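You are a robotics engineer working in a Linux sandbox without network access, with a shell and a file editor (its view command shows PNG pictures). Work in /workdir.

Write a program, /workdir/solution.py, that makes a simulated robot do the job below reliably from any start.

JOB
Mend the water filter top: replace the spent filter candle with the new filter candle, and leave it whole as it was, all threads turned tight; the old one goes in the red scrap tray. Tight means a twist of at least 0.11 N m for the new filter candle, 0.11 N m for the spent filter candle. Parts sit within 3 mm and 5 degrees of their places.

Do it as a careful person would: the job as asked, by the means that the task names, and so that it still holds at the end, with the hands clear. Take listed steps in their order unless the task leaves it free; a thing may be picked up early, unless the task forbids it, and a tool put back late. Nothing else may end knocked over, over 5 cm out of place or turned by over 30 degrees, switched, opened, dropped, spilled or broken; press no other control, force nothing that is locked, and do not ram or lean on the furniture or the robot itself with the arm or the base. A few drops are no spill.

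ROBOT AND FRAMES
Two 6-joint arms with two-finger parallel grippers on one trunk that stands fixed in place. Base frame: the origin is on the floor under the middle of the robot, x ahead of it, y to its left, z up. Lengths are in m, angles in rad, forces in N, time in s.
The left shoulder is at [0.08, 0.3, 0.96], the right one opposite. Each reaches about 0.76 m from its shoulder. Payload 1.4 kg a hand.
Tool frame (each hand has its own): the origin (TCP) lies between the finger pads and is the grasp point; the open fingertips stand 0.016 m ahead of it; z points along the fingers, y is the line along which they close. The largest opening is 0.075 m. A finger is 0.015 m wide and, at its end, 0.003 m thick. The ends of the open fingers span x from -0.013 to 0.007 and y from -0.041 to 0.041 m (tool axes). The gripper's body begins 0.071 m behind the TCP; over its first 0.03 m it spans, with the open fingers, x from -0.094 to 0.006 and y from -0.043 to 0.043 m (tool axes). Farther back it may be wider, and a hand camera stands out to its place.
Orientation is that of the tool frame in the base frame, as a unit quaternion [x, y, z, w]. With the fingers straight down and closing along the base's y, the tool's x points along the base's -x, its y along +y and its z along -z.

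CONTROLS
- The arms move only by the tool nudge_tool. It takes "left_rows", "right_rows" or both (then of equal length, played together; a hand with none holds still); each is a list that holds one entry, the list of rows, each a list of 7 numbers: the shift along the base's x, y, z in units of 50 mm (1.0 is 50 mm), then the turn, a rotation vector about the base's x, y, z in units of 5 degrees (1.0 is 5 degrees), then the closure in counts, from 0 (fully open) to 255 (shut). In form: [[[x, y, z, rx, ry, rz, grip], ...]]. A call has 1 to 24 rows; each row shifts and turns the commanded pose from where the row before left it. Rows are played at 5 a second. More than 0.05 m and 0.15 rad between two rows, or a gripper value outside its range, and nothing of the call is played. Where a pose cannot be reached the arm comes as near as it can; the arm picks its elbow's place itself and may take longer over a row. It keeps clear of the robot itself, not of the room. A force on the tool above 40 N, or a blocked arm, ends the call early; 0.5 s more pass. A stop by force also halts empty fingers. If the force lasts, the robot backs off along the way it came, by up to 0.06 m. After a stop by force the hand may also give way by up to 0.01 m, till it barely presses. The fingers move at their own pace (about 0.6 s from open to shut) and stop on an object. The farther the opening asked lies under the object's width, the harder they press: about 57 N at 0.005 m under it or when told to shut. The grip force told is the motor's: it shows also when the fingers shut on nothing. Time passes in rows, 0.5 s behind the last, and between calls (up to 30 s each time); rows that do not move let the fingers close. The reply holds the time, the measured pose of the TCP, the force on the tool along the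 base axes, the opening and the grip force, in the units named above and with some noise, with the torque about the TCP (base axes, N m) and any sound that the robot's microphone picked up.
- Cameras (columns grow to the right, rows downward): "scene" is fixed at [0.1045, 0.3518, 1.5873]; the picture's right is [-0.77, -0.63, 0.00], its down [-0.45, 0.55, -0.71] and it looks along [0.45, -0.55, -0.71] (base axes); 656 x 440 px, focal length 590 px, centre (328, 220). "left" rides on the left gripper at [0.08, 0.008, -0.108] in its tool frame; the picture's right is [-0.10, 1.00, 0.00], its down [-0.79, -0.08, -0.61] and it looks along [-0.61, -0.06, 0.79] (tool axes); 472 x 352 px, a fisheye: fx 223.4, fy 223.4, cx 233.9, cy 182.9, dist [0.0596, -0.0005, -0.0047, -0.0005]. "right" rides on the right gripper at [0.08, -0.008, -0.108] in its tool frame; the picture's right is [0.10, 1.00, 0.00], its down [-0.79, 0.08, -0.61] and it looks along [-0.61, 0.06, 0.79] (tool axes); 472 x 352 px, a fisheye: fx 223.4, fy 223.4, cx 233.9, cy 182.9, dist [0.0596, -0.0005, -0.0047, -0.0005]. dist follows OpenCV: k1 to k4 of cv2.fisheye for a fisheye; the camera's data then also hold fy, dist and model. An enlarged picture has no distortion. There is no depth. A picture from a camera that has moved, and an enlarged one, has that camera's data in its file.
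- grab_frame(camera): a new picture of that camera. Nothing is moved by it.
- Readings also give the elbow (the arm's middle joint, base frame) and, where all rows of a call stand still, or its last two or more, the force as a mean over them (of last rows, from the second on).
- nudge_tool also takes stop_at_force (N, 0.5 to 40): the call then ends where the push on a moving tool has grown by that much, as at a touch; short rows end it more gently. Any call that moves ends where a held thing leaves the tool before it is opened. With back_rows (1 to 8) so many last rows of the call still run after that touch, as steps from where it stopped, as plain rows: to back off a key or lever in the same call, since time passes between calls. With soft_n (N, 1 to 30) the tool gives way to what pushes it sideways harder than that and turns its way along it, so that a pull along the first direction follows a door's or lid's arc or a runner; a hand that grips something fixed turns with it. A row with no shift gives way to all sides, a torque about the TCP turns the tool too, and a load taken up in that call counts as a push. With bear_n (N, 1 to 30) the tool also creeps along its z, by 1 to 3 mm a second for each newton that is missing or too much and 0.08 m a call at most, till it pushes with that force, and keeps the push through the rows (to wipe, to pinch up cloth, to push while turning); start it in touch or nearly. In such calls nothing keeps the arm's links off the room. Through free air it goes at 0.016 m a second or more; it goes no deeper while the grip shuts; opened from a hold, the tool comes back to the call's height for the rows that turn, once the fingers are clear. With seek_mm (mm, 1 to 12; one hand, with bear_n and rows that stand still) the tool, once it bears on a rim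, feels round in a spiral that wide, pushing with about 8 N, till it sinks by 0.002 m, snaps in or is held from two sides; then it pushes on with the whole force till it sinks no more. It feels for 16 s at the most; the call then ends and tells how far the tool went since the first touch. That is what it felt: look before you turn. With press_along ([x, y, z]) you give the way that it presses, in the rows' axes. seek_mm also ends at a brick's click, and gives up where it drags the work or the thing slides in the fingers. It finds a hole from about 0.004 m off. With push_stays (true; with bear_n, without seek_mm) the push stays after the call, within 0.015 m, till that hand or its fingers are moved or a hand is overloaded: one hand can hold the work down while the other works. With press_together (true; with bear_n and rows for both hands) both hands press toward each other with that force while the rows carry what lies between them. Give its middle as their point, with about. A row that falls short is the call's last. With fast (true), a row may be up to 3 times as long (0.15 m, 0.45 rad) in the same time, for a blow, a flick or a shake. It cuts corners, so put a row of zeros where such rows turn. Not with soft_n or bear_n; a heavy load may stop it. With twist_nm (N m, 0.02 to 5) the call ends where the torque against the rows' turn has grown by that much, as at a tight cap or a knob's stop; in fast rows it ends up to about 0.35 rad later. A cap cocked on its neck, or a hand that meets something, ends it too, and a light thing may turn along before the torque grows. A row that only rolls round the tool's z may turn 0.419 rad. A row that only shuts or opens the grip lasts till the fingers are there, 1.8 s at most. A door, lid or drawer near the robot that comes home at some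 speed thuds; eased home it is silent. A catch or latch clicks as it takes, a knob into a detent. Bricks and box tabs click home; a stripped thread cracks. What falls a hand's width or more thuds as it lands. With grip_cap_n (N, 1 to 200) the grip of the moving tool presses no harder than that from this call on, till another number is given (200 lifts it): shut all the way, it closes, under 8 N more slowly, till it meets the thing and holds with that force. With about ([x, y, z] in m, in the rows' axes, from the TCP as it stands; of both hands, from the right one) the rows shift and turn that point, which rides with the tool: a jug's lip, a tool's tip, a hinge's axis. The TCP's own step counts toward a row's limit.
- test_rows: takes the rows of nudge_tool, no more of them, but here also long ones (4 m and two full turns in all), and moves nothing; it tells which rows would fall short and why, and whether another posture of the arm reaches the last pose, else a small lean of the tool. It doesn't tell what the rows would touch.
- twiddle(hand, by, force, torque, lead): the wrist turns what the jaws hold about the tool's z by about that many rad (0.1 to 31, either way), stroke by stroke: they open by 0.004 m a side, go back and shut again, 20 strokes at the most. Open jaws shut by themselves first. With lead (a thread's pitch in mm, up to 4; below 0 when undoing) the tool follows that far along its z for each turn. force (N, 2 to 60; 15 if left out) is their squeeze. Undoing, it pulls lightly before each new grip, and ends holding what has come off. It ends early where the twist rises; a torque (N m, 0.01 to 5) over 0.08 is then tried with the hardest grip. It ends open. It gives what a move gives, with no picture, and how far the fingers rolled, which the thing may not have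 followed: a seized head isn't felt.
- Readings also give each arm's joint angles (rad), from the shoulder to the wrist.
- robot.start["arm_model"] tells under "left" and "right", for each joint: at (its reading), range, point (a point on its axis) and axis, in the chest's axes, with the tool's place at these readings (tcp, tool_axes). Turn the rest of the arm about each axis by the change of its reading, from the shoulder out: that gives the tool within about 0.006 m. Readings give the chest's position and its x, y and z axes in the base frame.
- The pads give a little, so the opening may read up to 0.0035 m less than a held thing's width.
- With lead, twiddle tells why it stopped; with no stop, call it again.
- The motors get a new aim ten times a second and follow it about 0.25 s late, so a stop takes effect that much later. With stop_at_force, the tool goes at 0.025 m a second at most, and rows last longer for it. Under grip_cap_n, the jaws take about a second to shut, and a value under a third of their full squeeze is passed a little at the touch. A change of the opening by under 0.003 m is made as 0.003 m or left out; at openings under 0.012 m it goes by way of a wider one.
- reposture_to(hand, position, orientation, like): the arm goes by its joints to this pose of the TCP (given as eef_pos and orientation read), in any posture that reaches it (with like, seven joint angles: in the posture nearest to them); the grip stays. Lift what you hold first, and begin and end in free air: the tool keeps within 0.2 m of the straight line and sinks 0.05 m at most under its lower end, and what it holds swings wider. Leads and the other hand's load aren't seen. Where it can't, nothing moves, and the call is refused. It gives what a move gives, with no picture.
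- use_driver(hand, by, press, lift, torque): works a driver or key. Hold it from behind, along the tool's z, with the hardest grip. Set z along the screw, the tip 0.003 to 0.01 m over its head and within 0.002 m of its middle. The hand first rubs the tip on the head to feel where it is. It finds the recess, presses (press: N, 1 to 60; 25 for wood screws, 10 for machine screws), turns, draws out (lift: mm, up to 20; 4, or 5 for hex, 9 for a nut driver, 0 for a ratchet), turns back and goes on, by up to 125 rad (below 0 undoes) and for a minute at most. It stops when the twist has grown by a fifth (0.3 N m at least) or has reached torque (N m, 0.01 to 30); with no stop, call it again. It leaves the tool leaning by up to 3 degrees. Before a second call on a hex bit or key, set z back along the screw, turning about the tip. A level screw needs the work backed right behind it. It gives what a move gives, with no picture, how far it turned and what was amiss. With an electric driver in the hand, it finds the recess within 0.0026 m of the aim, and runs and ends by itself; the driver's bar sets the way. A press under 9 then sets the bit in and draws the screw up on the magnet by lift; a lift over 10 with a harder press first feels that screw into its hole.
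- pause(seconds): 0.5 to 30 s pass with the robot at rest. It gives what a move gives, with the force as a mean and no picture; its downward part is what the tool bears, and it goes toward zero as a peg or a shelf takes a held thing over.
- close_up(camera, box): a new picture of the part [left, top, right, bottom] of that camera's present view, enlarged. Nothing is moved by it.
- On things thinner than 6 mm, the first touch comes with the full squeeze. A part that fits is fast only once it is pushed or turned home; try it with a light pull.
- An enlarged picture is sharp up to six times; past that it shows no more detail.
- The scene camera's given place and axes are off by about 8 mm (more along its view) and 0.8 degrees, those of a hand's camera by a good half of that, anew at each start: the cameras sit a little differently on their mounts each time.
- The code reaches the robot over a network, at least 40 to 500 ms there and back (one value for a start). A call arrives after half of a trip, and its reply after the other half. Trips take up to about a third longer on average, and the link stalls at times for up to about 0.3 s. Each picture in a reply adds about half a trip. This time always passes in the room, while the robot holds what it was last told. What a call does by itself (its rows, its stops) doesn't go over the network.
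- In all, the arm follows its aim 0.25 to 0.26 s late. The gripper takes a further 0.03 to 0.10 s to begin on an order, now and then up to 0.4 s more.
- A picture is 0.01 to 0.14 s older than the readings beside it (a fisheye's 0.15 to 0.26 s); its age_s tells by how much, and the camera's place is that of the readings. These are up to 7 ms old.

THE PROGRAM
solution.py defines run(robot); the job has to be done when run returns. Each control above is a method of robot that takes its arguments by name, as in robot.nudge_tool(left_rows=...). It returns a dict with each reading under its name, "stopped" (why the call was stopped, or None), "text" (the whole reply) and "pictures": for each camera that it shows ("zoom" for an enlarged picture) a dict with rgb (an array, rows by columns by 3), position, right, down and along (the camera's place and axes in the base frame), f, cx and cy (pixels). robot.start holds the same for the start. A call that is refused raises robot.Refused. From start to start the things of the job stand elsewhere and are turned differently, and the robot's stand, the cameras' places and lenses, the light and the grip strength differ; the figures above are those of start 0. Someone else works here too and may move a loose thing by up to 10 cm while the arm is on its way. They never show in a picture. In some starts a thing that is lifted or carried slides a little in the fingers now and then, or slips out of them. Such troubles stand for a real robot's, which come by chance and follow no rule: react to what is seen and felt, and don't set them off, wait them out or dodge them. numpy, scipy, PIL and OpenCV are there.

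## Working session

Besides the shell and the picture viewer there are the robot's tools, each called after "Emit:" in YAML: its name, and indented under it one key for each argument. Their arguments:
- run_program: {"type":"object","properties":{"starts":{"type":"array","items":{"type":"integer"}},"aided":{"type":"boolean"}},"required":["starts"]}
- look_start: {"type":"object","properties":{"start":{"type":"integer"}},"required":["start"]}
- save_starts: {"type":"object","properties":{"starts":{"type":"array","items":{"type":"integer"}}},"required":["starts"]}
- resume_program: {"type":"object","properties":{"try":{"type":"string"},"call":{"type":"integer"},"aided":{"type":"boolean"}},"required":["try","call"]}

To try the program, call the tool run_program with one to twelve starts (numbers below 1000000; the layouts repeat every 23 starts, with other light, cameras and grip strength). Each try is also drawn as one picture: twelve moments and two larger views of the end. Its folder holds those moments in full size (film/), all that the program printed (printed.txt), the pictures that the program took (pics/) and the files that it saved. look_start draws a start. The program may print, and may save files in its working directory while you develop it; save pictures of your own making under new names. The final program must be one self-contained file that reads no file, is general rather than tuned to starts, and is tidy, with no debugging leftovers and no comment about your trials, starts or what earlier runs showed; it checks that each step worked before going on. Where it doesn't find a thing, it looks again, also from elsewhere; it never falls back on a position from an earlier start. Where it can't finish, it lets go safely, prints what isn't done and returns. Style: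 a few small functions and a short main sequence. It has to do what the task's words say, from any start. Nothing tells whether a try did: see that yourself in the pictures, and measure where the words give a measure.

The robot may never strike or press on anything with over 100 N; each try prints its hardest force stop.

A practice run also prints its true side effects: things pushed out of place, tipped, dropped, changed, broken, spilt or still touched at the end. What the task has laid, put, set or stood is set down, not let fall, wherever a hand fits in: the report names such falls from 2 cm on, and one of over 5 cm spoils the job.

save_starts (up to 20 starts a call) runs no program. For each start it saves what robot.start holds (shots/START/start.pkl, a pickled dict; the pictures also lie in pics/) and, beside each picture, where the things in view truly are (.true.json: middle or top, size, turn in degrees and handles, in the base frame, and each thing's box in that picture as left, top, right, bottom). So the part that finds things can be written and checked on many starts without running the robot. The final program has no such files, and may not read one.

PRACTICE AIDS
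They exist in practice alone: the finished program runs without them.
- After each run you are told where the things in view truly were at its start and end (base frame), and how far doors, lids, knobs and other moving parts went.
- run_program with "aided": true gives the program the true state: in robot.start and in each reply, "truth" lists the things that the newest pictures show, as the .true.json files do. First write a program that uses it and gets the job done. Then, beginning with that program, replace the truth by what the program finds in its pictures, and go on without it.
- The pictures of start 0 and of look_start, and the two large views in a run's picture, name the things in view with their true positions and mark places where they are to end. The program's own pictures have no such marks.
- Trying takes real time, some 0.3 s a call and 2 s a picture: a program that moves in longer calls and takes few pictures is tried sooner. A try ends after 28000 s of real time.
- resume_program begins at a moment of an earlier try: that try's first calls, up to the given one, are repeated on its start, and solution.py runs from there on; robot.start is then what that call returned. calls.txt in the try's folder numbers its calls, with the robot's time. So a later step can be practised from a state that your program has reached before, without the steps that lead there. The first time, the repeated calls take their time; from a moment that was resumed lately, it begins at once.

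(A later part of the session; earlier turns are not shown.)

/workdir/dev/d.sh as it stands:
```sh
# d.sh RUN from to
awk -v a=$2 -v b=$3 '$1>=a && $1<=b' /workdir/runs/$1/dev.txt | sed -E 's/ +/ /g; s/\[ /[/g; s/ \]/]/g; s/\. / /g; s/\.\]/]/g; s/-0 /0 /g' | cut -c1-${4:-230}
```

View /workdir/tmp/a.png

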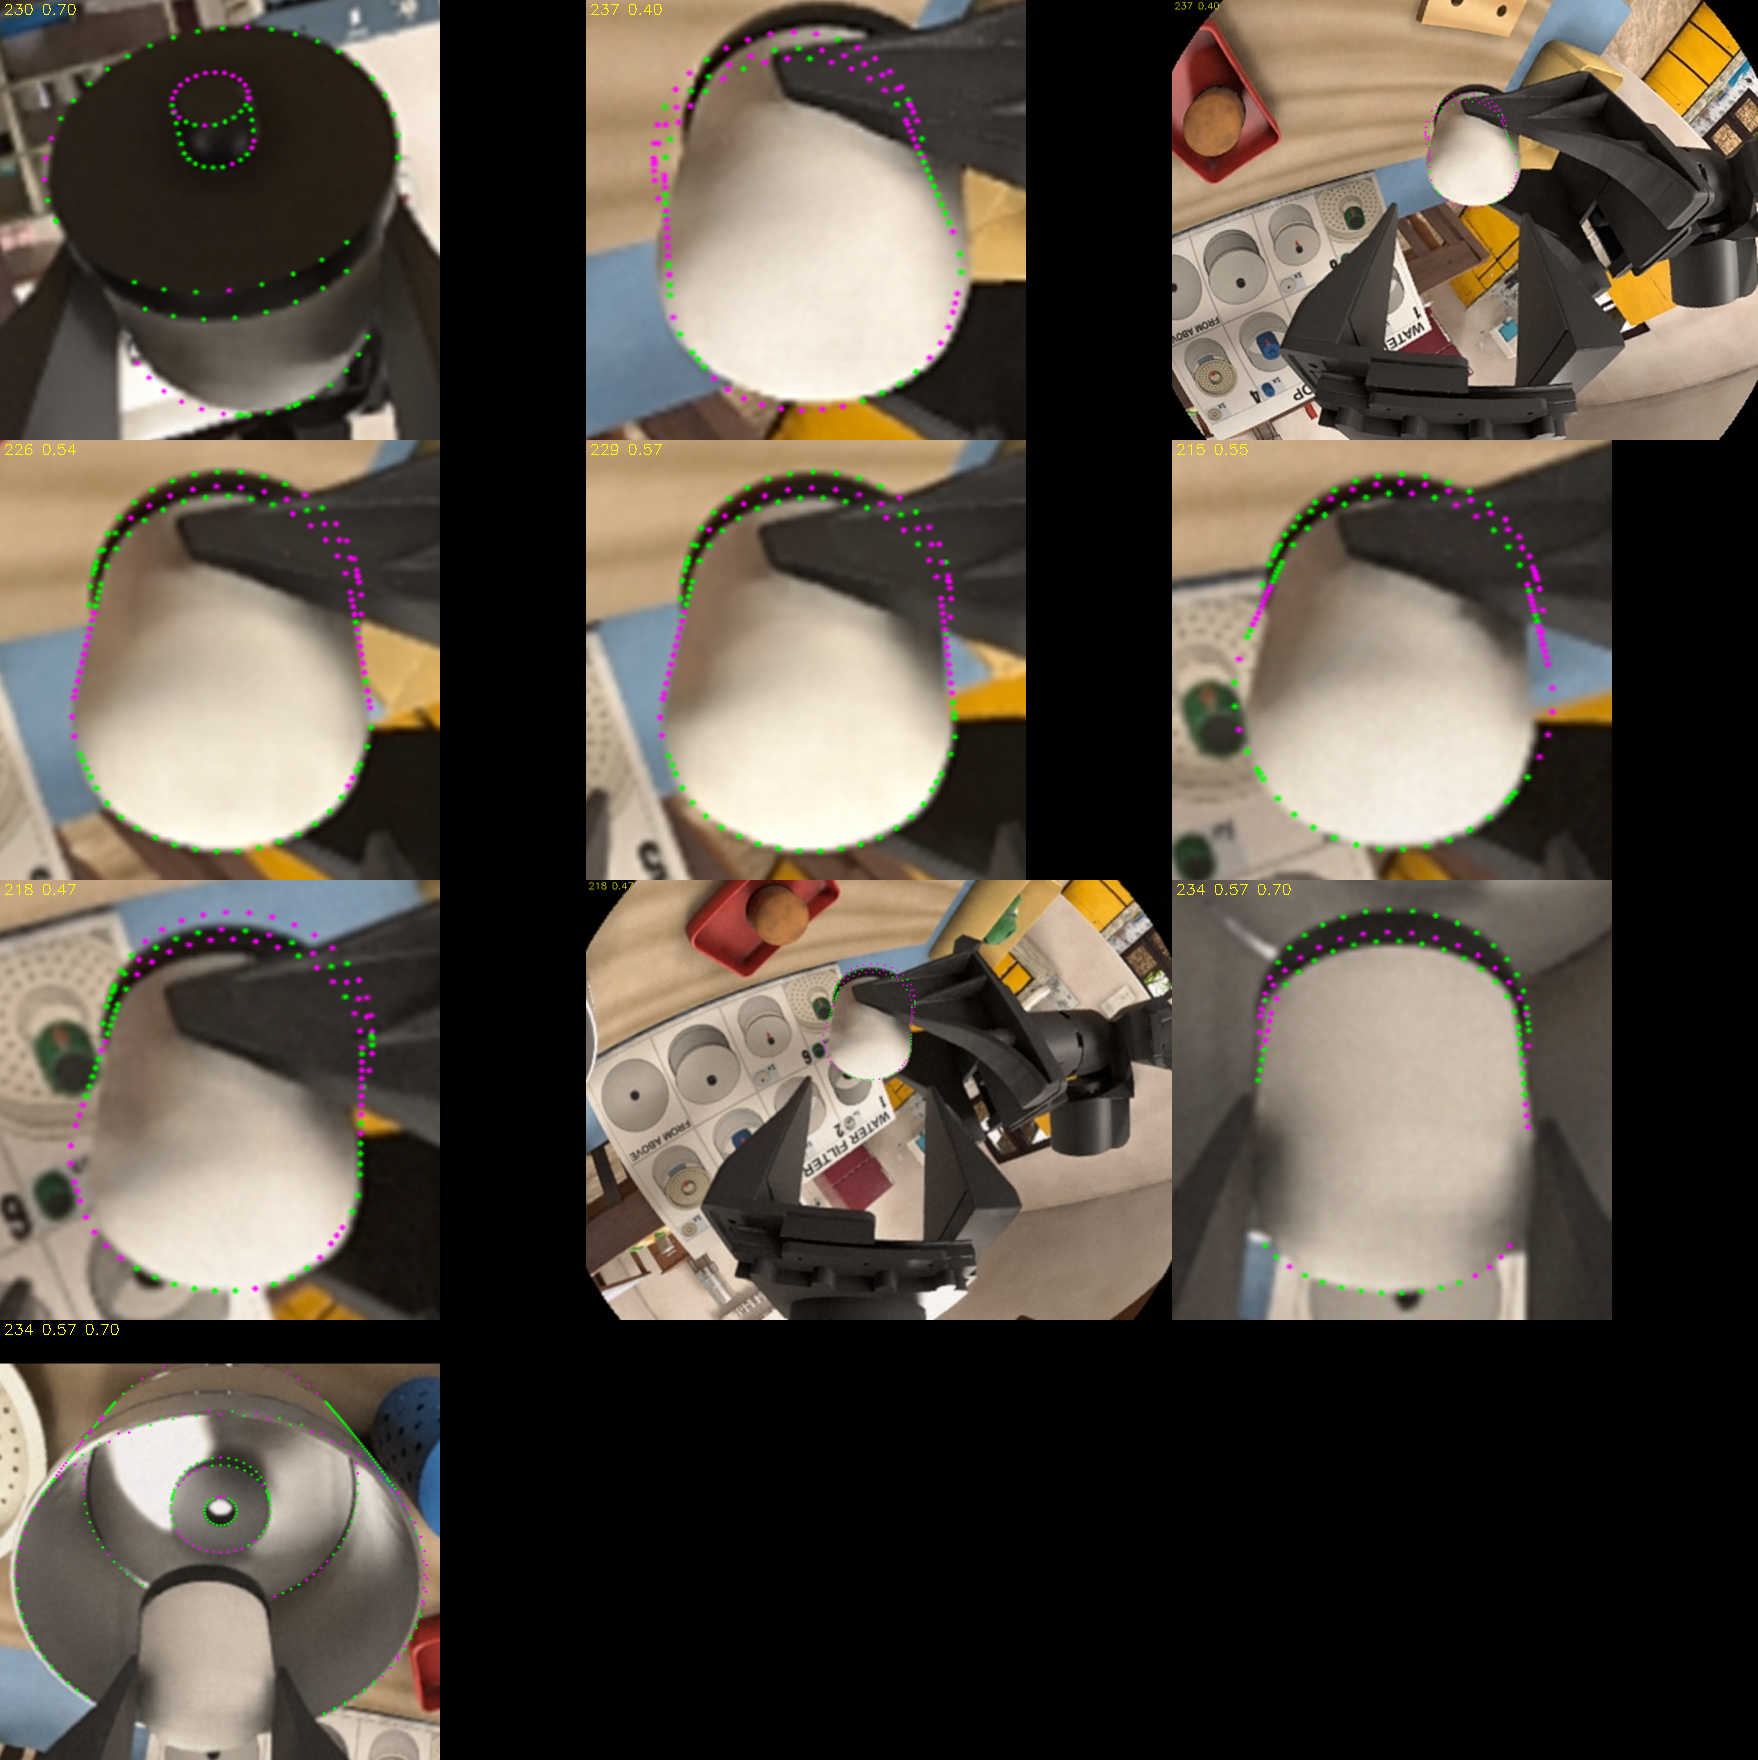

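```bash
cd /workdir; bash dev/d.sh 012_start27 88 175 200 | grep -v "RELAX"
```

```text
92 126 lift_out.set_aside.hover.check_hold SEE candle 0.79 [-140 -200.7 83.3] tilt [0.5 0.2] T[-139 -197 83] y-91 t1 T[0 -200 61] y-90 t0
94 130 lift_out.set_aside.set_down.lower PUSH 2 at [-145.2 -199.5 96.8] miss [1.6 -0.2 -1.3] e [0.1 0.2 0.1 -0.7 0 -0.1] F [-0.1 -0.2 4] Tz 0.02 g20.6
99 135 lift_out.set_aside.set_down SEE candle 0.84 [-141.6 -199.1 46.8] tilt [0 -0.3] T[-141 -196 47] y-91 t0 T[0 -200 61] y-90 t0
103 140 unscrew.take.find SEE spent c 0.78 [-1.6 -197.5 47.8] tilt [0.4 -0.2] T[0 -200 48] y-90 t0 T[0 -200 61] y-90 t0
107 144 unscrew.take.pick SEE spent c 0.78 [-1.7 -197.7 48.7] tilt [0.9 -0.4] T[0 -200 48] y-90 t0 T[0 -200 61] y-90 t0
112 151 unscrew.take.pick.close_on MOVE short [4.4 -0.2 3] [-0.2 -0.8 0.2] room 0.59 at [-9.7 -197.4 71.4] miss [4.4 -0.2 3] e [0.1 0 -0.7 -0.3 -0.1 -0.3] F [3.3 -0.6 -0.2] Tz 0.03 g64.8
113 153 unscrew.take.pick GRIP at [-9.9 -198.2 70.8] miss [4.6 0.6 3.6] e [0.1 0.1 -0.9 -0.2 -0.2 -0.3] F [3.1 0.6 2.8] Tz -0.04 g52.2 off [-4.4 0 -3.7]
114 156 unscrew.twist PUSH 12 at [-4.2 -207.8 70] miss [1.2 0.8 0.7] e [0.1 0.2 -0.5 0.3 -0.1 -0.4] F [-3.1 0.5 12] Tz -0.04 g52.2
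119 167 unscrew.regrip GRIP at [-1.2 -195.8 77.9] miss [-0.9 -0.3 -0] e [0 0 0 0 0 0.1] F [0.8 -1 2] Tz 0.0 g51.8 off [-0.4 0 0]
120 173 unscrew.twist PUSH 2 at [-3.5 -202.5 78.6] miss [0.6 -2 -0.7] e [0 0.8 -1.3 0.8 0.7 -0.7] F [-2.5 0.7 1.5] Tz -0.02 g51.8
125 184 unscrew.regrip GRIP at [-1.4 -192.8 77.5] miss [-0.8 0.9 0.4] e [0.1 -0.3 0.5 -0.3 0 -0.5] F [-0.9 -0.3 0.5] Tz 0.0 g52.2 off [0.8 0 -0.4]
127 190 unscrew.twist PUSH 2 at [-2.6 -204.8 78.3] miss [-0.2 5.8 -0.8] e [0.6 0.4 -0.7 0.7 -0.4 -0.4] F [-1.7 -0.9 1.8] Tz -0.06 g52.2
132 201 unscrew.regrip GRIP at [-0.3 -198.6 78.5] miss [-1.3 -0.6 -0.6] e [-0.1 0 0.2 0 0 -0.3] F [-0.6 -0.3 1.5] Tz 0.03 g52.2 off [-0.7 0 0.7]
133 207 unscrew.twist PUSH 2 at [-3 -201.5 79.4] miss [0.5 -6.4 -0.9] e [-0.1 0.5 -0.8 0.4 1.7 -0.7] F [-1.3 1.7 3.3] Tz -0.04 g52.2
138 218 unscrew.regrip GRIP at [-0.5 -190.5 77.3] miss [-1.1 0.3 0.6] e [-0.1 0 -0.2 0.3 -0.1 -0.2] F [2.3 -0.3 -0.8] Tz -0.05 g52.5 off [0.3 0 -0.6]
140 224 unscrew.twist PUSH 2 at [-0.4 -201.5 78.7] miss [-1.8 3.7 -1.4] e [0.5 1.2 -2 2.1 0.4 -0.7] F [-1.4 -0.8 2] Tz -0.03 g52.5
145 236 unscrew.regrip GRIP at [2.8 -194.9 77.7] miss [-0.8 -0.2 0.1] e [0 0 0.2 -0.1 0 -0.3] F [0.7 -0.1 0.4] Tz -0.02 g52.2 off [-0.3 0 -0.1]
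147 242 unscrew.twist PUSH 2 at [0.6 -197 78.3] miss [0.8 -6.4 -0.6] e [-0.2 0.5 -0.9 0.4 1.6 -0.7] F [-2.4 2.3 1] Tz -0.01 g52.2
149 244 unscrew.comes_off PUSH at [-0.2 -195.5 79.5] miss [0.7 -0.1 11.4] e [0 -0.1 -2.4 2.2 0 -0] F [0.2 0.4 -4.7] Tz -0.01 g52.2
154 255 unscrew.regrip GRIP at [2.4 -184.4 77.7] miss [-1.4 -0.4 0.2] e [-0.1 -0.4 1 -0.5 0 -0.2] F [-3.5 -0.5 0.1] Tz 0.03 g52.5 off [-0.5 0 -0.2]
155 261 unscrew.twist PUSH 2 at [1.9 -203.5 79.2] miss [-1.6 10.2 -1.5] e [0.7 0.5 -0.5 0.9 -1.4 -0.4] F [-1.4 -0.9 2.6] Tz -0.04 g52.5
157 263 unscrew.comes_off PUSH at [-0.4 -205.3 81.6] miss [2.2 0 10.2] e [0 -0.5 -1.5 1.2 -0.1 -0] F [-1.7 -0.3 -2] Tz 0.04 g52.5
163 275 unscrew.regrip GRIP at [2.9 -200 78] miss [-1.4 0.5 -0.1] e [0 -0.4 0.8 -0.4 0 -0.2] F [-4.7 -1 -0.8] Tz 0.0 g52.2 off [0.3 0 0.1]
165 282 unscrew.twist PUSH 2 at [1.1 -205.7 77.5] miss [-0.3 -1.4 0.5] e [0.1 0 0 0.4 0.8 -1.6] F [-3.2 1.5 1.7] Tz -0.26 g52.2
167 284 unscrew.comes_off PUSH at [0.8 -205.6 78.8] miss [0.6 0.4 11.3] e [0 -0.2 -2 2 0.1 0.2] F [0.5 -0.4 -2] Tz -0.04 g52.2
174 297 unscrew.regrip GRIP at [2.1 -196 77.2] miss [-0.4 -0.4 0.7] e [0 0.7 -1.6 1.3 0.2 0.1] F [3.7 -0.6 0.2] Tz -0.01 g51.4 off [-0.4 0 -0.7]
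```

```bash
cd /workdir; bash dev/d.sh 012_start27 225 300 200 ; echo ...;  bash dev/d.sh 012_start27 440 520 200
```

```text
225 387 screw_in.hand_over.fetch.pick SEE new can 0.75 [-24.1 327.7 26.8] tilt az-38 el-4 T[-22 328 27] y-118 t95 
228 392 screw_in.hand_over.fetch.pick GRIP at [-26.9 328.6 32.3] miss [0.1 1.1 1.1] e [-0.2 -0.1 -0.2 0.3 0 -0] F [-0.9 0.3 2.1] Tz -0.02 g51.4 off [1.1 0 0.7]
233 399 screw_in.hand_over.check_hold SEE new can 0.69 [-128.7 134.3 213.2] tilt az-91 el50 T[-127 140 207] y138 t42 
241 410 screw_in.hand_over.pick SEE new can 0.61 [-138.7 142.4 213.3] tilt az-86 el50 T[-127 139 209] y138 t42 
244 413 screw_in.hand_over.pick SEE new can 0.62 [-140.5 140.7 214.3] tilt az-92 el47 T[-127 139 209] y138 t42 
248 419 screw_in.hand_over.pick GRIP at [-144.3 123 232.3] miss [-0.8 -0.5 0] e [0 -0.3 0.5 -0.5 -0.1 0.1] F [-2.1 -1.9 0.7] Tz 0.05 g50.0 off [0.9 0 -0.4]
256 433 screw_in.follow_chamber.find SEE chamber 0.67 [5.6 -207.5 58.7] tilt [0.2 0.2] T[2 -209 61] y97 t0 
263 441 screw_in.start_thread.line_up.hover.check_hold SEE new can 0.70 [4 -206.5 140.7] tilt [-0.2 -0.5] T[5 -209 138] y109 t3 T[2 -209 61] y97 t0
263 441 screw_in.start_thread.line_up SEE chamber 0.56 [2.2 -206.9 61.3] tilt [1.2 -0.2] T[2 -209 61] y97 t0 
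267 446 screw_in.start_thread.line_up.hover.check_hold SEE new can 0.55 [6.3 -206.3 62.5] tilt [0.1 -0.2] T[4 -209 63] y109 t3 T[2 -209 61] y97 t0
267 446 screw_in.start_thread.line_up SEE chamber 0.59 [0.9 -206.4 60.8] tilt [1.8 0.1] T[2 -209 61] y97 t0 
272 452 screw_in.start_thread.lower MOVE short [1.4 0.7 1.8] [-0.2 -0.3 0.2] room 0.55 at [-9.5 -207 94] miss [1.4 0.7 1.8] e [0.1 0.1 -0.4 0.1 0 -0.2] F [-0.8 -0.1 -0.3] Tz 0.03 g50.0
273 454 screw_in.start_thread.lower PUSH 2 at [-11.8 -205.6 81.7] miss [3.7 -0.7 -2.9] e [0.1 0.3 0.2 -1.3 0.3 0] F [2.2 -0.2 6] Tz 0.01 g50.0
274 455 screw_in.start_thread.lower RELAX [-11.9 -206.1 82.3] T[-7 -207 57] y109 t4
275 458 screw_in.start_thread.twist PUSH 5 at [-2.1 -204.7 81.6] miss [1.4 5.3 -0.8] e [0.3 -0.4 0.9 -0.8 -0.8 0.4] F [-4.2 -1 4.7] Tz 0.01 g50.0
276 460 screw_in.start_thread.comes_off RELAX [-2.4 -205.8 82.3] T[-3 -210 57] y19 t1
277 461 screw_in.start_thread.comes_off PUSH at [-2.5 -206.5 89.3] miss [0.2 0.7 4.9] e [0.2 -0.2 -0.8 0.8 0.2 -0.1] F [-0.2 -0.7 -1.1] Tz -0.02 g50.0
282 468 screw_in.start_thread.line_up.hover.check_hold SEE new can 0.67 [-4.3 -207.5 143.2] tilt [-0.6 -0.1] T[-2 -208 141] y109 t3 T[2 -209 61] y97 t0
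282 468 screw_in.start_thread.line_up SEE chamber 0.64 [1.2 -208.9 60.7] tilt [1.3 -0.3] T[2 -209 61] y97 t0 
285 472 screw_in.start_thread.line_up.hover.check_hold SEE new can 0.48 [0.2 -209.4 63.4] tilt [-0.4 -0] T[2 -209 62] y108 t3 T[2 -209 61] y97 t0
285 472 screw_in.start_thread.line_up SEE chamber 0.49 [0.3 -209.4 60.7] tilt [1.8 0.1] T[2 -209 61] y97 t0 
289 477 screw_in.start_thread.lower PUSH 2 at [-3.7 -209.3 79.8] miss [0.6 0.5 -2.9] e [0 0.4 0 -0.5 0 -0] F [-1.4 0 3.7] Tz 0.01 g50.0
290 478 screw_in.start_thread.lower RELAX [-3.4 -208.2 80.8] T[1 -210 55] y108 t4
291 482 screw_in.start_thread.twist PUSH 5 at [2.5 -206.8 80] miss [-1.5 0.7 -1.1] e [-0.1 -0.2 0.6 0 -0.2 0.8] F [-1.4 1.3 3.7] Tz 0.05 g50.0
292 483 screw_in.start_thread.comes_off RELAX [5 -206.4 84.2] T[5 -209 58] y19 t3
293 484 screw_in.start_thread.comes_off PUSH at [6.5 -206.3 93.5] miss [-1.5 -0.1 2.7] e [0 -0.7 0.8 0 0 0.2] F [1.7 -0.1 -1] Tz -0.02 g50.0
298 493 screw_in.start_thread.line_up.hover.travel MOVE short [1.7 0.4 4.9] [0.1 -0.9 0.1] room 0.23 at [-6.8 -209.3 158.1] miss [1.7 0.4 4.9] e [0 -0.6 0.1 -0.4 -0.2 -0] F [0.6 0.8 -1.6] Tz -0.04 g50
300 494 screw_in.start_thread.line_up.hover.check_hold SEE new can 0.65 [-4.4 -209.8 135.1] tilt [0.7 0.4] T[-2 -210 132] y108 t5 T[2 -209 61] y97 t0
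300 494 screw_in.start_thread.line_up SEE chamber 0.61 [1.8 -208.7 60.9] tilt [1.2 -0.2] T[2 -209 61] y97 t0 
...
441 733 screw_in.tighten.regrip MOVE short [6.5 0.4 11.3] [0.2 0.5 0.7] room -0.05 at [20.3 -220.8 66.5] miss [5 0.6 11] e [0.1 0 -2.3 0.9 -0.2 -0.3] F [2.8 0.3 3] Tz -0.04 g63.7
446 739 screw_in.tighten.regrip.close_on MOVE short [8.6 -0.8 10.2] [0.1 0.1 0.3] room -0.05 at [18.2 -219.7 67.6] miss [7.1 -0.5 9.9] e [0.1 -0.4 -1.3 -0.3 0 -0.1] F [-1.6 -0.2 1.7] Tz -0.01 g63.7
447 740 screw_in.tighten.regrip GRIP at [22.7 -220.2 61.3] miss [2.6 0 16.2] e [0.1 -1 -1.6 1.3 0.1 0.1] F [1.5 0 1.1] Tz 0.0 g51.8 off [-0.2 0 -16.5]
448 741 screw_in.tighten.twist PUSH 5 at [23.9 -219.8 63.6] miss [1.8 -0.7 -2.4] e [0 0 0.8 -1.1 0 0.2] F [-4.6 -0.5 9.8] Tz 0.05 g51.8
449 742 screw_in.tighten.twist PUSH 5 at [19.7 -219.3 61.5] miss [5.9 -1.1 -0.3] e [0 -0.8 1.9 -2.6 0 0.4] F [-5.4 0.7 13.5] Tz 0.05 g51.8
450 744 screw_in.tighten.twist PUSH 5 at [12.9 -216.2 47.2] miss [12.6 -4.1 14.1] e [-0.1 -2.4 1.8 -3.1 0.5 0.4] F [1.8 0.2 5.4] Tz 0.04 g51.8
451 745 screw_in.tighten.twist PUSH 5 at [30.6 -218.5 62.5] miss [-5.5 -1.6 -1.2] e [0 0 0.3 0.9 0.6 0.2] F [-0.1 -0.5 5.2] Tz 0.02 g51.8
452 746 screw_in.tighten.twist PUSH 5 at [25.6 -217.9 57.5] miss [-0.8 -1.9 3.8] e [0 -0.8 0.7 -0.2 0.6 0.3] F [-7.3 2.2 5] Tz 0.01 g51.8
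453 747 screw_in.tighten.twist PUSH 5 at [24.1 -217.3 57.3] miss [0.4 -2.2 4] e [-0.2 -1 1.2 -0.8 0.3 0.6] F [-3.6 1.4 3.4] Tz 0.05 g51.8
454 749 screw_in.tighten.twist PUSH 5 at [23 -217 57.1] miss [1.1 -2.2 4.3] e [-0.1 -1.2 1.5 -1.1 0.1 0.4] F [1 0.3 6] Tz 0.05 g51.8
455 750 screw_in.tighten.twist PUSH 5 at [22.6 -217 57] miss [1.3 -1.9 4.3] e [-0.1 -1.1 1.3 -1 0.3 0.6] F [0.6 0.3 4.8] Tz 0.04 g51.8
456 751 screw_in.tighten.twist PUSH 5 at [22.3 -216.3 56.5] miss [1.3 -2.2 4.8] e [-0.2 -0.8 0.5 -0.5 0.3 0.3] F [-1.1 0.7 3.9] Tz 0.03 g51.8
457 752 screw_in.tighten.twist PUSH 5 at [22.6 -216.6 56.7] miss [0.8 -1.5 4.6] e [-0.1 -1.6 2.1 -1.6 0.3 0.5] F [-1 1.5 4.6] Tz 0.09 g51.8
458 753 screw_in.tighten.twist PUSH 5 at [22.3 -216.1 56.5] miss [1 -1.6 4.8] e [-0.1 -1.1 1.2 -0.8 0.3 0.2] F [-1.1 -0.3 6.1] Tz 0.03 g51.8
459 755 screw_in.tighten.twist PUSH 5 at [22.6 -215.6 56.8] miss [0.6 -1.7 4.5] e [-0.1 -1.3 1.7 -1.3 0.6 1] F [2.4 -0.9 5.9] Tz 0.16 g51.8
460 756 screw_in.tighten.twist PUSH 5 at [22.4 -215.3 56.5] miss [0.7 -1.5 4.8] e [0 -1.3 1.5 -1.1 0.5 0.4] F [3.2 -0.3 6.7] Tz 0.03 g51.8
461 757 screw_in.tighten.twist PUSH 5 at [22.4 -214.2 56.6] miss [0.7 -2.2 4.8] e [-0.1 -1.2 1.2 -0.8 0.7 0.6] F [0.7 0.5 4.6] Tz 0.09 g51.8
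462 758 screw_in.tighten.twist PUSH 5 at [22.7 -214.4 56.6] miss [0.4 -1.6 4.7] e [0.1 -1.1 1.2 -0.8 0.7 0.6] F [-1.1 0 4.2] Tz 0.13 g51.8
463 759 screw_in.tighten.twist PUSH 5 at [23.2 -212.7 56.4] miss [0 -2.8 4.9] e [-0.1 -1.2 1.2 -0.7 0.8 0.9] F [-1.1 -0.6 4.2] Tz 0.21 g51.8
464 760 screw_in.tighten.twist PUSH 5 at [23.5 -212.5 56.6] miss [-0.2 -2.6 4.7] e [0 -1.2 1.4 -0.7 1 0.9] F [1.2 -1.5 4] Tz 0.18 g51.8
465 762 screw_in.tighten.twist PUSH 5 at [23.5 -211.8 56.3] miss [0 -2.9 5] e [-0.1 -1 0.9 -0.3 1.1 1.5] F [-2.4 -0.1 5] Tz 0.26 g51.8
466 763 screw_in.tighten.twist PUSH 10 at [23 -211.5 55.7] miss [0.6 -3 5.6] e [-0.1 -1.6 2 -1.3 1.1 1.3] F [-5 0.6 6.7] Tz 0.26 g51.8
467 764 screw_in.tighten RELAX [26.4 -211.7 57.7] T[28 -212 48] y30 t0
469 767 screw_in.tighten.let_go MOVE short [13.7 -1.3 18.8] [-0.3 -4.8 -0.3] room 0.17 at [12.7 -210.3 68.9] miss [13.7 -1.3 18.8] e [0 -4.7 5.1 -5.2 -0.2 0.3] F [2.9 -0.2 0.5] Tz -0.01 g63.7
473 772 refit.follow_chamber.find SEE chamber 0.59 [32.6 -209.3 58.6] tilt [0.9 -0.5] T[30 -213 61] y110 t0 
477 776 refit.take.find SEE candle 0.97 [-143 -198 47.2] tilt [-0.2 0] T[-141 -196 47] y-91 t0 T[30 -213 61] y110 t0
482 783 refit.take.pick SEE candle 0.87 [-141.4 -198 46.6] tilt [0 -0.3] T[-141 -196 47] y-91 t0 T[30 -213 61] y110 t0
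486 789 refit.take.pick GRIP at [-145.9 -197.9 97] miss [-0.1 0.2 -0.6] e [0 0.1 0 0 0 0.1] F [1.4 0.1 0.3] Tz -0.05 g20.6 off [0.2 0 0.6]
491 797 refit.line_up.hover.travel MOVE short [19 -1.8 -4.7] [-0.4 -1 0] room -0.31 at [8.2 -206.6 203.3] miss [17.9 -1.7 -5.2] e [0.2 5.6 -9.4 1 0.3 0] F [-1.1 1 -1.4] Tz 0.02 g20.6
493 798 refit.line_up.hover.check_hold SEE candle 0.73 [11.8 -206.5 152.2] tilt [0.7 0] T[11 -207 150] y-88 t1 T[30 -213 61] y110 t0
493 798 refit.line_up SEE chamber 0.61 [32.8 -211.3 61.3] tilt [1 -0.4] T[30 -213 61] y110 t0 
498 805 refit.line_up.hover.travel MOVE short [12.4 -1.1 -17.5] [0 0 0] room 0.41 at [15.2 -209.9 154.8] miss [12.3 -1.1 -17.5] e [0 4.8 -4.8 0.1 0 -0] F [-2.1 1.5 -1.3] Tz 0.01 g20.6
500 806 refit.line_up.hover.check_hold SEE candle 0.60 [25.8 -210.3 101.4] tilt [-7 0.4] T[26 -211 103] y-86 t8 T[30 -213 61] y110 t0
500 806 refit.line_up SEE chamber 0.59 [30.8 -211.9 61] tilt [0.7 -0.4] T[30 -213 61] y110 t0 
505 814 refit.lower MOVE short [14.1 -1.8 -22.6] [0.4 4.4 0.1] room -0.34 at [12.1 -209.8 162.9] miss [11.9 -1.6 -23.4] e [0.1 11.8 -17.7 7.2 0.1 -0] F [-1.2 1.1 0.5] Tz 0.01 g20.6
506 815 refit.lower PUSH 2 at [17.3 -210.1 127.1] miss [7.9 -1.4 -17] e [0 12.4 -20.6 10.1 0 -0] F [0.2 -0.7 1.3] Tz 0.01 g20.6
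507 816 refit.lower RELAX [9 -209.4 144.7] T[18 -212 92] y-85 t6
512 823 refit.lower MOVE short [19.1 -1 -19.6] [0.3 3.4 0.1] room -0.36 at [9 -210.6 159.9] miss [16.7 -0.8 -20.4] e [0.1 10.9 -16.6 5.4 0 0] F [-2.3 0.8 -1.3] Tz 0.0 g20.6
513 825 refit.lower PUSH 2 at [13.6 -209.2 122.2] miss [13.3 -2.2 -12.3] e [-0.1 12.6 -22 10.1 0 0] F [1.9 -0.3 0.5] Tz -0.02 g20.6
514 826 refit.lower RELAX [6.1 -208.9 138.2] T[15 -212 86] y-85 t6
519 832 refit.lower MOVE short [17.8 -2.4 -19.3] [0.4 2.6 0] room -0.32 at [6.3 -209.2 159.6] miss [15.9 -2.2 -20] e [-0.1 10.7 -16.4 5.6 0 -0] F [0.3 0.5 0.7] Tz 0.01 g20.3
520 834 refit.lower PUSH 2 at [11.1 -210.2 119.4] miss [12.4 -1.4 -9.3] e [0 12.4 -22.2 10.5 0.1 -0] F [-1.1 0.1 -1] Tz 0.01 g20.3
```

```bash
cd /workdir; cat > dev/tr.py <<'E'
import pickle,sys,numpy as np
# tr.py RUN a b name...  : truth of things whenever it changes
L=pickle.load(open(f'/workdir/runs/{sys.argv[1]}/log.pkl','rb')); a,b=int(sys.argv[2]),int(sys.argv[3]); names=sys.argv[4:]
T={}; last=None
for i,(n,kw,rep,t) in enumerate(L):
    for x in rep.get('truth') or []: T[x['name']]=x
    if a<=i<=b and rep.get('truth'):
        B=np.array(T['filter work board']['centre'])
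        s=' | '.join('%s %s y%d t%d'%(k[:8],((np.array(v['centre'])-B+[0,0,.001])*1000).round().astype(int),v['yaw'],v['tilt']) for nm in names for k,v in T.items() if k.startswith(nm))
        if s!=last: print(i,n[:5],s)
        last=s
E
python3 dev/tr.py 012_start27 105 200 'filter ch' spent; python3 dev/tr.py 012_start26 100 170 'filter ch' spent
```

```text
105 nudge filter c [   0 -200   61] y-90 t0 | spent fi [   0 -200   48] y-90 t0
113 nudge filter c [   0 -199   61] y-90 t0 | spent fi [   0 -199   48] y-90 t0
114 nudge filter c [   0 -199   61] y-90 t0 | spent fi [   0 -199   48] y0 t0
120 nudge filter c [   0 -199   61] y-90 t0 | spent fi [   0 -199   49] y179 t0
125 nudge filter c [  -1 -199   61] y-90 t0 | spent fi [  -1 -199   49] y179 t0
126 nudge filter c [   1 -199   61] y-87 t0 | spent fi [   1 -199   50] y-1 t0
130 nudge filter c [   1 -199   61] y-87 t0 | spent fi [   1 -199   50] y-3 t0
133 nudge filter c [   0 -200   61] y-87 t0 | spent fi [   0 -200   51] y177 t0
139 nudge filter c [   4 -195   62] y-81 t1 | spent fi [   4 -195   53] y-5 t1
142 nudge filter c [   3 -195   61] y-81 t0 | spent fi [   3 -195   52] y-5 t0
145 nudge filter c [   4 -195   61] y-81 t0 | spent fi [   4 -195   52] y-5 t0
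146 nudge filter c [   4 -195   61] y-81 t0 | spent fi [   4 -195   53] y175 t0
149 nudge filter c [   3 -196   61] y-81 t0 | spent fi [   3 -196   53] y176 t0
150 nudge filter c [   3 -196   61] y-81 t0 | spent fi [   3 -196   53] y175 t0
155 nudge filter c [   5 -198   61] y-79 t0 | spent fi [   6 -197   55] y-6 t2
156 nudge filter c [   5 -198   61] y-79 t0 | spent fi [   5 -197   55] y-6 t2
157 nudge filter c [   5 -198   61] y-79 t0 | spent fi [   3 -197   56] y-6 t2
158 nudge filter c [   4 -197   61] y-79 t0 | spent fi [   4 -197   54] y-6 t1
159 nudge filter c [   4 -197   61] y-79 t0 | spent fi [   4 -197   54] y-6 t0
160 nudge filter c [   4 -197   61] y-79 t0 | spent fi [   5 -198   54] y-56 t0
163 nudge filter c [   4 -197   61] y-79 t0 | spent fi [   4 -197   54] y-57 t0
164 nudge filter c [   3 -209   61] y97 t0 | spent fi [   3 -209   54] y122 t0
170 nudge filter c [   3 -209   61] y97 t0 | spent fi [   3 -209   54] y121 t0
174 nudge filter c [   3 -209   61] y97 t0 | spent fi [   3 -208   54] y121 t1
175 nudge filter c [   3 -209   61] y97 t0 | spent fi [   3 -208   54] y-62 t0
178 nudge filter c [   3 -209   61] y97 t0 | spent fi [   2 -209   58] y-62 t0
179 nudge filter c [   3 -209   61] y97 t0 | spent fi [   2 -209   55] y-62 t0
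180 nudge filter c [   3 -209   61] y97 t0 | spent fi [   2 -209   54] y-62 t0
181 nudge filter c [   3 -209   61] y97 t0 | spent fi [   3 -209   54] y-150 t0
183 nudge filter c [   2 -209   61] y97 t0 | spent fi [   2 -209   54] y-150 t0
184 nudge filter c [   2 -209   61] y97 t0 | spent fi [   1 -210   55] y30 t2
186 nudge filter c [   2 -209   61] y97 t0 | spent fi [  -2 -211   60] y30 t2
187 nudge filter c [   2 -209   61] y97 t0 | spent fi [ -13 -217   79] y-60 t2
188 nudge filter c [   2 -209   61] y97 t0 | spent fi [-28 -65 170] y-41 t2
189 nudge filter c [   2 -209   61] y97 t0 | spent fi [-28 -61 182] y-41 t2
192 nudge filter c [   2 -209   61] y97 t0 | spent fi [-12  47  70] y-31 t20
193 nudge filter c [   2 -209   61] y97 t0 | spent fi [-3 50 72] y-32 t21
196 nudge filter c [   2 -209   61] y97 t0 | spent fi [ 2 53 53] y-31 t20
197 nudge filter c [   2 -209   61] y97 t0 | spent fi [ 4 56 38] y-32 t21
199 nudge filter c [   2 -209   61] y97 t0 | spent fi [ 4 57 38] y-31 t21
100 nudge filter c [   0 -200   61] y-90 t0 | spent fi [   0 -200   48] y-90 t0
116 nudge filter c [   0 -200   61] y-90 t0 | spent fi [   0 -200   48] y-1 t0
119 nudge filter c [   0 -200   61] y-90 t0 | spent fi [   0 -200   48] y-4 t0
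121 nudge filter c [  -1 -200   61] y-90 t0 | spent fi [  -1 -200   48] y-4 t0
122 nudge filter c [  -1 -200   61] y-90 t0 | spent fi [  -1 -200   49] y176 t0
133 nudge filter c [  -1 -199   61] y-90 t0 | spent fi [  -1 -199   50] y-4 t0
134 nudge filter c [   0 -199   61] y-90 t0 | spent fi [   0 -199   50] y-4 t0
137 nudge filter c [   0 -199   61] y-90 t0 | spent fi [   0 -199   50] y-5 t0
140 nudge filter c [  -1 -198   61] y-90 t0 | spent fi [  -1 -198   50] y-5 t0
141 nudge filter c [  -3 -202   61] y-87 t0 | spent fi [  -3 -202   51] y175 t0
142 nudge filter c [  -3 -202   61] y-87 t0 | spent fi [  -2 -202   51] y175 t0
143 nudge filter c [  -2 -202   61] y-87 t0 | spent fi [  -2 -202   51] y175 t0
149 nudge filter c [  -3 -202   61] y-87 t0 | spent fi [  -3 -202   51] y175 t0
150 nudge filter c [  -1 -202   61] y-85 t0 | spent fi [  -2 -202   52] y-6 t0
151 nudge filter c [  -2 -202   61] y-85 t0 | spent fi [  -2 -202   52] y-6 t0
152 nudge filter c [  -1 -202   61] y-85 t0 | spent fi [  -1 -202   52] y-6 t0
154 nudge filter c [  -1 -202   61] y-85 t0 | spent fi [  -1 -202   52] y-11 t0
157 nudge filter c [  -2 -202   61] y-85 t0 | spent fi [  -2 -202   52] y-11 t0
158 nudge filter c [  -4 -208   61] y-79 t0 | spent fi [  -4 -208   53] y168 t0
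161 nudge filter c [  -8 -208   63] y-79 t1 | spent fi [  -8 -208   55] y168 t1
163 nudge filter c [  -8 -207   61] y-79 t0 | spent fi [  -8 -207   53] y168 t0
168 nudge filter c [  -9 -207   61] y-79 t0 | spent fi [  -9 -207   53] y168 t0
169 nudge filter c [  -9 -208   61] y-78 t0 | spent fi [  -8 -207   54] y-12 t1
```

```bash
cd /workdir; cat dev/cm.py; cat dev/lib.py; cat dev/mock.py
```

```text
exec(open('/workdir/dev/lib.py').read())
np.set_printoptions(precision=2)
def commands(run,side='right'):
    log=pickle.load(open('/workdir/runs/'+run+'/log.pkl','rb'))
    class R: start=log[0][2]
    rd=dict(R.start); a=Arm(R,side,rd); a.errors[:]=0; out=[]; qc=a.joints()
    for i,e in enumerate(log):
        rd.update(e[2])
        if side+'_rows' in e[1]:
            path=[]
            for r in e[1][side+'_rows'][0]:
                a.command=stepped(a.command,np.array(r[:6])*np.repeat([.05,5*DEG],3)); qc=a.solve(a.command,qc)[0]; path.append(qc)
            out.append((i,np.array(path),a.joints(),a.gap(),a.read_pose()))
    return out
if __name__=='__main__':
    out=commands(sys.argv[1]); pq=None
    for i,path,q,g,T in out:
        if pq is not None and int(sys.argv[2])<=i<=int(sys.argv[3]): print(i,len(path),'dcmd',(path[-1]-pc)/DEG,'dq',(q-pq)/DEG,'lag',(path[-1]-q)/DEG,T[:3,3].round(4)*1000,'%.0f'%(g*1000))
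        pq=q; pc=path[-1]
import sys,pickle,glob,json,time
for f in sorted(glob.glob('/workdir/src/[a-d]_*.py')): exec(compile(open(f).read(),f,'exec'))
sys.path.insert(0,'/workdir/dev'); from cam import grid
np.set_printoptions(precision=4,suppress=True,linewidth=200)
class Pin(View):
    def __init__(s,p,camera):
        View.__init__(s,dict(p,dist=[0,0,0,0]),camera); s.lens=np.tan; s.usable[2:-2,2:-2]=1
class FakeArm:
    def __init__(s,m,g): s.mount=m; s.gap=lambda:g
def frame(p): T=np.eye(4); T[:3,:3]=np.transpose([p['right'],p['down'],p['along']]); T[:3,3]=p['position']; return T
def views(run):
    log=pickle.load(open(run+'/log.pkl','rb')); ex=pickle.load(open(run+'/extra.pkl','rb')); out={}; last={}
    for i,tag,side,C,m,g in ex['views']:
        p=list(log[i][2]['pictures'].values())[0]
        if side.startswith('zoom'):
            s=side[4:]; st=log[0][2] if 'left' in log[0][2]['pictures'] else pickle.load(open('/workdir/shots/'+run.split('start')[1]+'/start.pkl','rb')); full=st['pictures'][s]
            rd={}
            for e in log[:i]: rd.update(e[2])
            def rp(r): return pose(r[s+'_eef_pos'],Rotation.from_quat(r[s+'_orientation']).as_rotvec())
            told=rp(rd)@inv(rp(st))@frame(full)
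            v=Pin(p,C@inv(told)@frame(p) if told is not None else C)
        else: v=hide_hand(View(p,C),FakeArm(m,g))
        v.tag=f'{i} {tag} {side}'; v.mount=m; out[i]=v
    return out
def show(v,items,scale=2,crop=True,size=472):
    im=cv2.resize(v.rgb,None,fx=scale,fy=scale,interpolation=cv2.INTER_CUBIC); P=[]
    for part,T in items:
        S=inv(v.camera)@T; s=part.outline(inv(S)[:3,3]); px,ac=v.across(apply(S,s[:,:3]),s[:,3:6]@S[:3,:3].T); f,g=v.edges(px,ac,s[:,6:],2)
        ok=g&(norm(f-px)<1); se=v.sees(px)
        for p,o,e in zip(px,ok,se):
            if e: cv2.circle(im,tuple(((p+.5)*scale*16-8).astype(int)),12,(0,255,0) if o else (255,0,255),-1,cv2.LINE_AA,4); P.append(p)
    if crop and P:
        P=np.array(P)*scale; c=(P.min(0)+P.max(0))/2; h=max((P.max(0)-P.min(0)).max()/2+15,40); k=size/(2*h)
        im=cv2.warpAffine(im,np.array([[k,0,size/2-k*c[0]],[0,k,size/2-k*c[1]]]),(size,size),flags=cv2.INTER_LINEAR)
    cv2.putText(im,v.tag,(3,14),0,.5,(255,255,0)); return im
import sys,pickle,json,glob,os
import numpy as np
from scipy.spatial.transform import Rotation
G={'__name__':'sol'}
for f in sorted(glob.glob('/workdir/src/[a-e]_*.py')): exec(compile(open(f).read(),f,'exec'),G)
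globals().update({k:v for k,v in G.items() if k[0]!='_' and k!='run'})
import traceback
G['FRICTION']=FRICTION*0; G['STIFFNESS']=np.array([1e6]*5+[10])
class Refused(Exception): pass
def hand(gap):
    P=[]
    for s in(1,-1):
        for t in np.linspace(0,1,12):
            for x in np.linspace(.006,-.005-.06*t,5):
                for y in (gap/2,gap/2+.003+.033*t*t): P.append([x,s*y,.016-.087*t])
    P+=[[x,y,z] for x in np.linspace(-.094,.006,10) for y in np.linspace(-.043,.043,7) for z in(-.071,-.1)]
    P+=[[x,y,z] for x in(.02,.04,.06,.08,.1) for y in(-.02,.02) for z in(-.1,-.13)]
    P+=[[-.044+.035*np.cos(a),.035*np.sin(a),z] for a in np.arange(0,6.2,1) for z in(-.13,-.17,-.22)]
    return np.array(P)
def stack(): return '.'.join(f.name for f in traceback.extract_stack() if f.filename.endswith(('e_job.py','d_parts.py')) and f.name not in('run','attempt'))
class Mock:
    Refused=Refused
    def __init__(s,B,tray,new):
        s.start=pickle.load(open('/workdir/shots/0/start.pkl','rb')); s.st={k:v for k,v in s.start.items() if k not in('pictures','arm_model')}; s.B=np.r_[B,.747]
        s.a={h:Arm(s,h,s.st) for h in('left','right')}
        for a in s.a.values(): a.errors[6:]=-s.B; a.held=None
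        s.w={CHAMBER:pose((0,-.2,0)),TRAY:pose((*tray[:2],0),tray[2]*DEG*UP),FRESH:lying(np.r_[new[:2],0],new[2]*DEG)}
        for p in(LID,DISH,CAGE,SPENT): s.w[p]=pose((0,-.2,p.seat))
        s.thread={SPENT:1080.}; s.notes={}; s.n=0; s.tm={}; s.t1=0; s.pics=0
    def note(s,k,v):
        k=stack()+' '+k; s.notes[k]=max(s.notes.get(k,0),v)
    def nudge_tool(s,**kw):
        s.n+=1
        for h,a in s.a.items():
            if h+'_rows' not in kw: continue
            rows=kw[h+'_rows'][0]; assert 1<=len(rows)<=24
            for k,r in enumerate(rows):
                d=np.array(r[:6])*np.repeat([.05,np.radians(5)],3)
                if np.linalg.norm(d[:3])>.05 or np.linalg.norm(d[3:])>.15: raise Refused(f'row {k+1}')
                a.command=stepped(a.command,d); before=a.where(); goal=pose(-s.B)@a.command; p=a.held
                if p and p in s.thread:
                    s.thread[p]-=step(before,goal)[5]/DEG
                    if s.thread[p]<0 and p is SPENT: del s.thread[p]
                    else: goal[2,3]=before[2,3]
                elif p:
                    c=goal@a.H; low=p.seat+.006*(p is FRESH) if norm(c[:2,3]-[0,-.2])<.02 else -.012*(abs(c[1,3])>.44)
                    if c[2,2]>.8 and c[2,3]<low: goal[2,3]+=low-c[2,3]
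                q,room=a.solve(goal,a.joints())
                if room<-1e-3: s.note('short',-room)
                if p is FRESH and s.thread.get(p,0)>1080: q=q+[0,0,0,0,0,.025]; a.lag=1
                T=a.chain(q)[0]; s.st[h+'_joint angles']=list(np.insert(q,2,0)); s.st[h+'_eef_pos']=list(T[:3,3]); s.st[h+'_orientation']=list(Rotation.from_matrix(T[:3,:3]).as_quat())
                gap=.075*(1-r[6]/255); W=a.where()
                if gap<.01 and not p:
                    for t,P in s.w.items():
                        c=apply(inv(P)@W@inv(PAD),np.zeros(3))
                        if isinstance(t,Part) and t.width and norm(c[:2])<.005 and (abs(c[2]-t.grip[2,3]+.008)<.005 or t in(FRESH,SPENT) and .025<c[2]<.06): a.held=p=t; a.H=inv(W)@P
                if gap>.01: a.held=p=None
                if p:
                    gap=p.width; s.w[p]=W@a.H
                    if p is FRESH and p not in s.thread and norm(s.w[p][:3,3]-[0,-.2,.0135])<.01: s.thread[p]=0
                s.st[h+'_finger_gap']=gap; s.st['time_s']+=.2
                P=apply(W,hand(gap))
                if p: P=np.vstack([P,apply(s.w[p],np.vstack([circle(*c,np.arange(12)*np.pi/6) for c in p.corners]))]); 
                n=len(hand(gap))
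                r_=norm(P[:,:2]-[0,-.2]); m=(abs(r_-.084)<.005)&(P[:,2]<.126)
                if p in(LID,DISH) and norm(s.w[p][:2,3]-[0,-.2])<.006: m[n:]=0
                if m.any(): s.note('rim',.126-P[m,2].min())
                m=(P[:,0]>.18)&(abs(P[:,1])<.22)&(P[:,2]<.26)
                if m.any(): s.note('leaflet',P[m,0].max()-.18)
                m=(P[:,1]>.48)&(P[:,2]<.1)&(P[:,0]>-.08)
                if m.any(): s.note('basket',P[m,1].max()-.48)
                if P[:n,2].min()<.002: s.note('floor',.002-P[:n,2].min())
                for t in(LID,DISH,CAGE,SPENT):
                    if t is p or t.name in CUR: continue
                    c=apply(inv(s.w[t]),P); m=(norm(c[:,:2])<t.radius+.003)&(c[:,2]>0)&(c[:,2]<t.height+.003)
                    if m.any() and norm(s.w[t][:2,3]-W[:2,3])>.03: s.note('hit '+t.name,t.height+.003-c[m,2].min())
                o=s.a['left' if h=='right' else 'right']; Q=apply(o.where(),hand(o.gap()))
                if norm(o.where()[:3,3]-W[:3,3])<.4:
                    from scipy.spatial.distance import cdist
                    d=cdist(P[:n],Q).min()
                    if d<.015: s.note('hands',.015-d)
        s.st['time_s']+=.8; k=stack().split('.')[0]; s.tm[k]=s.tm.get(k,0)+s.st['time_s']-s.t1; s.t1=s.st['time_s']
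        return dict(s.st,pictures={},stopped=None)
    def grab_frame(s,camera): s.pics+=1; return {'pictures':{camera:s.start['pictures'][camera]},'stopped':None}
    def pause(s,**kw): s.st['time_s']+=1; return dict(s.st,pictures={},text='',stopped=None)
CUR=[]
def true_pose(thing,guess):
    T=M.w[thing]
    if thing is TRAY: return T
    return min((T@pose(turn=a*DEG*UP) for a in range(0,360,1)),key=lambda A:-np.trace(A[:3,:3].T@guess[:3,:3]))
def vis(view,thing,T):
    S=inv(view.camera)@T; o=thing.outline(inv(S)[:3,3]); f=view.sees(view.pixels(apply(S,o[:,:3]))).mean()
    if f<.5: M.note('unseen '+thing.name,1-f)
    return f
def m_refine(view,thing,guess,doubt=None,reaches=None): T=true_pose(thing,guess); vis(view,thing,T); return T,.9
def m_search(view,thing,guesses):
    g=max(guesses,key=lambda g:g[:3,2]@M.w[thing][:3,2]); T=true_pose(thing,g); return T,.9*(vis(view,thing,T)>.25)
def m_board(arm,view): arm.errors[6:]=-M.B
G.update(refine=m_refine,search=m_search,find_board=m_board,calibrate_mount=lambda a,v:True,calibrate_joints=lambda a,v:True)
L=[((.547,-.11),(-.015,-.013,-24),(-.042,.255,13)),((.497,-.01),(.019,.076,-76),(-.019,.27,141)),((.497,-.01),(-.071,.124,47),(-.037,.309,96)),((.547,-.16),(-.045,.076,-179),(-.04,.215,-102)),((.547,-.16),(0,.052,7),(-.022,.328,-118)),((.497,-.11),(-.087,.128,-80),(-.013,.308,-46)),((.547,-.16),(.049,.012,-164),(-.049,.277,-151)),((.397,-.06),(.034,.049,131),(.011,.326,-18)),((.497,-.16),(-.004,-.012,-158),(.005,.224,17)),((.547,-.11),(-.07,.114,139),(-.002,.27,94)),((.547,-.01),(.05,.13,0),(.03,.22,90))]
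for i in map(int,sys.argv[1:]):
    B,t,n=L[i]; M=Mock(B,t,(n[0],n[1],n[2]+90)); G['run'](M)
    print('==',i,'time %.0f'%M.st['time_s'],'calls',M.n,'pics',M.pics,{t.name[:5]:(T[:3,3]*1000).round().tolist() for t,T in M.w.items() if t not in(TRAY,CHAMBER)})
    if i==0: print({k:round(v) for k,v in M.tm.items()})
    for k,v in M.notes.items(): print('   ',k,'%.3f'%v)
```

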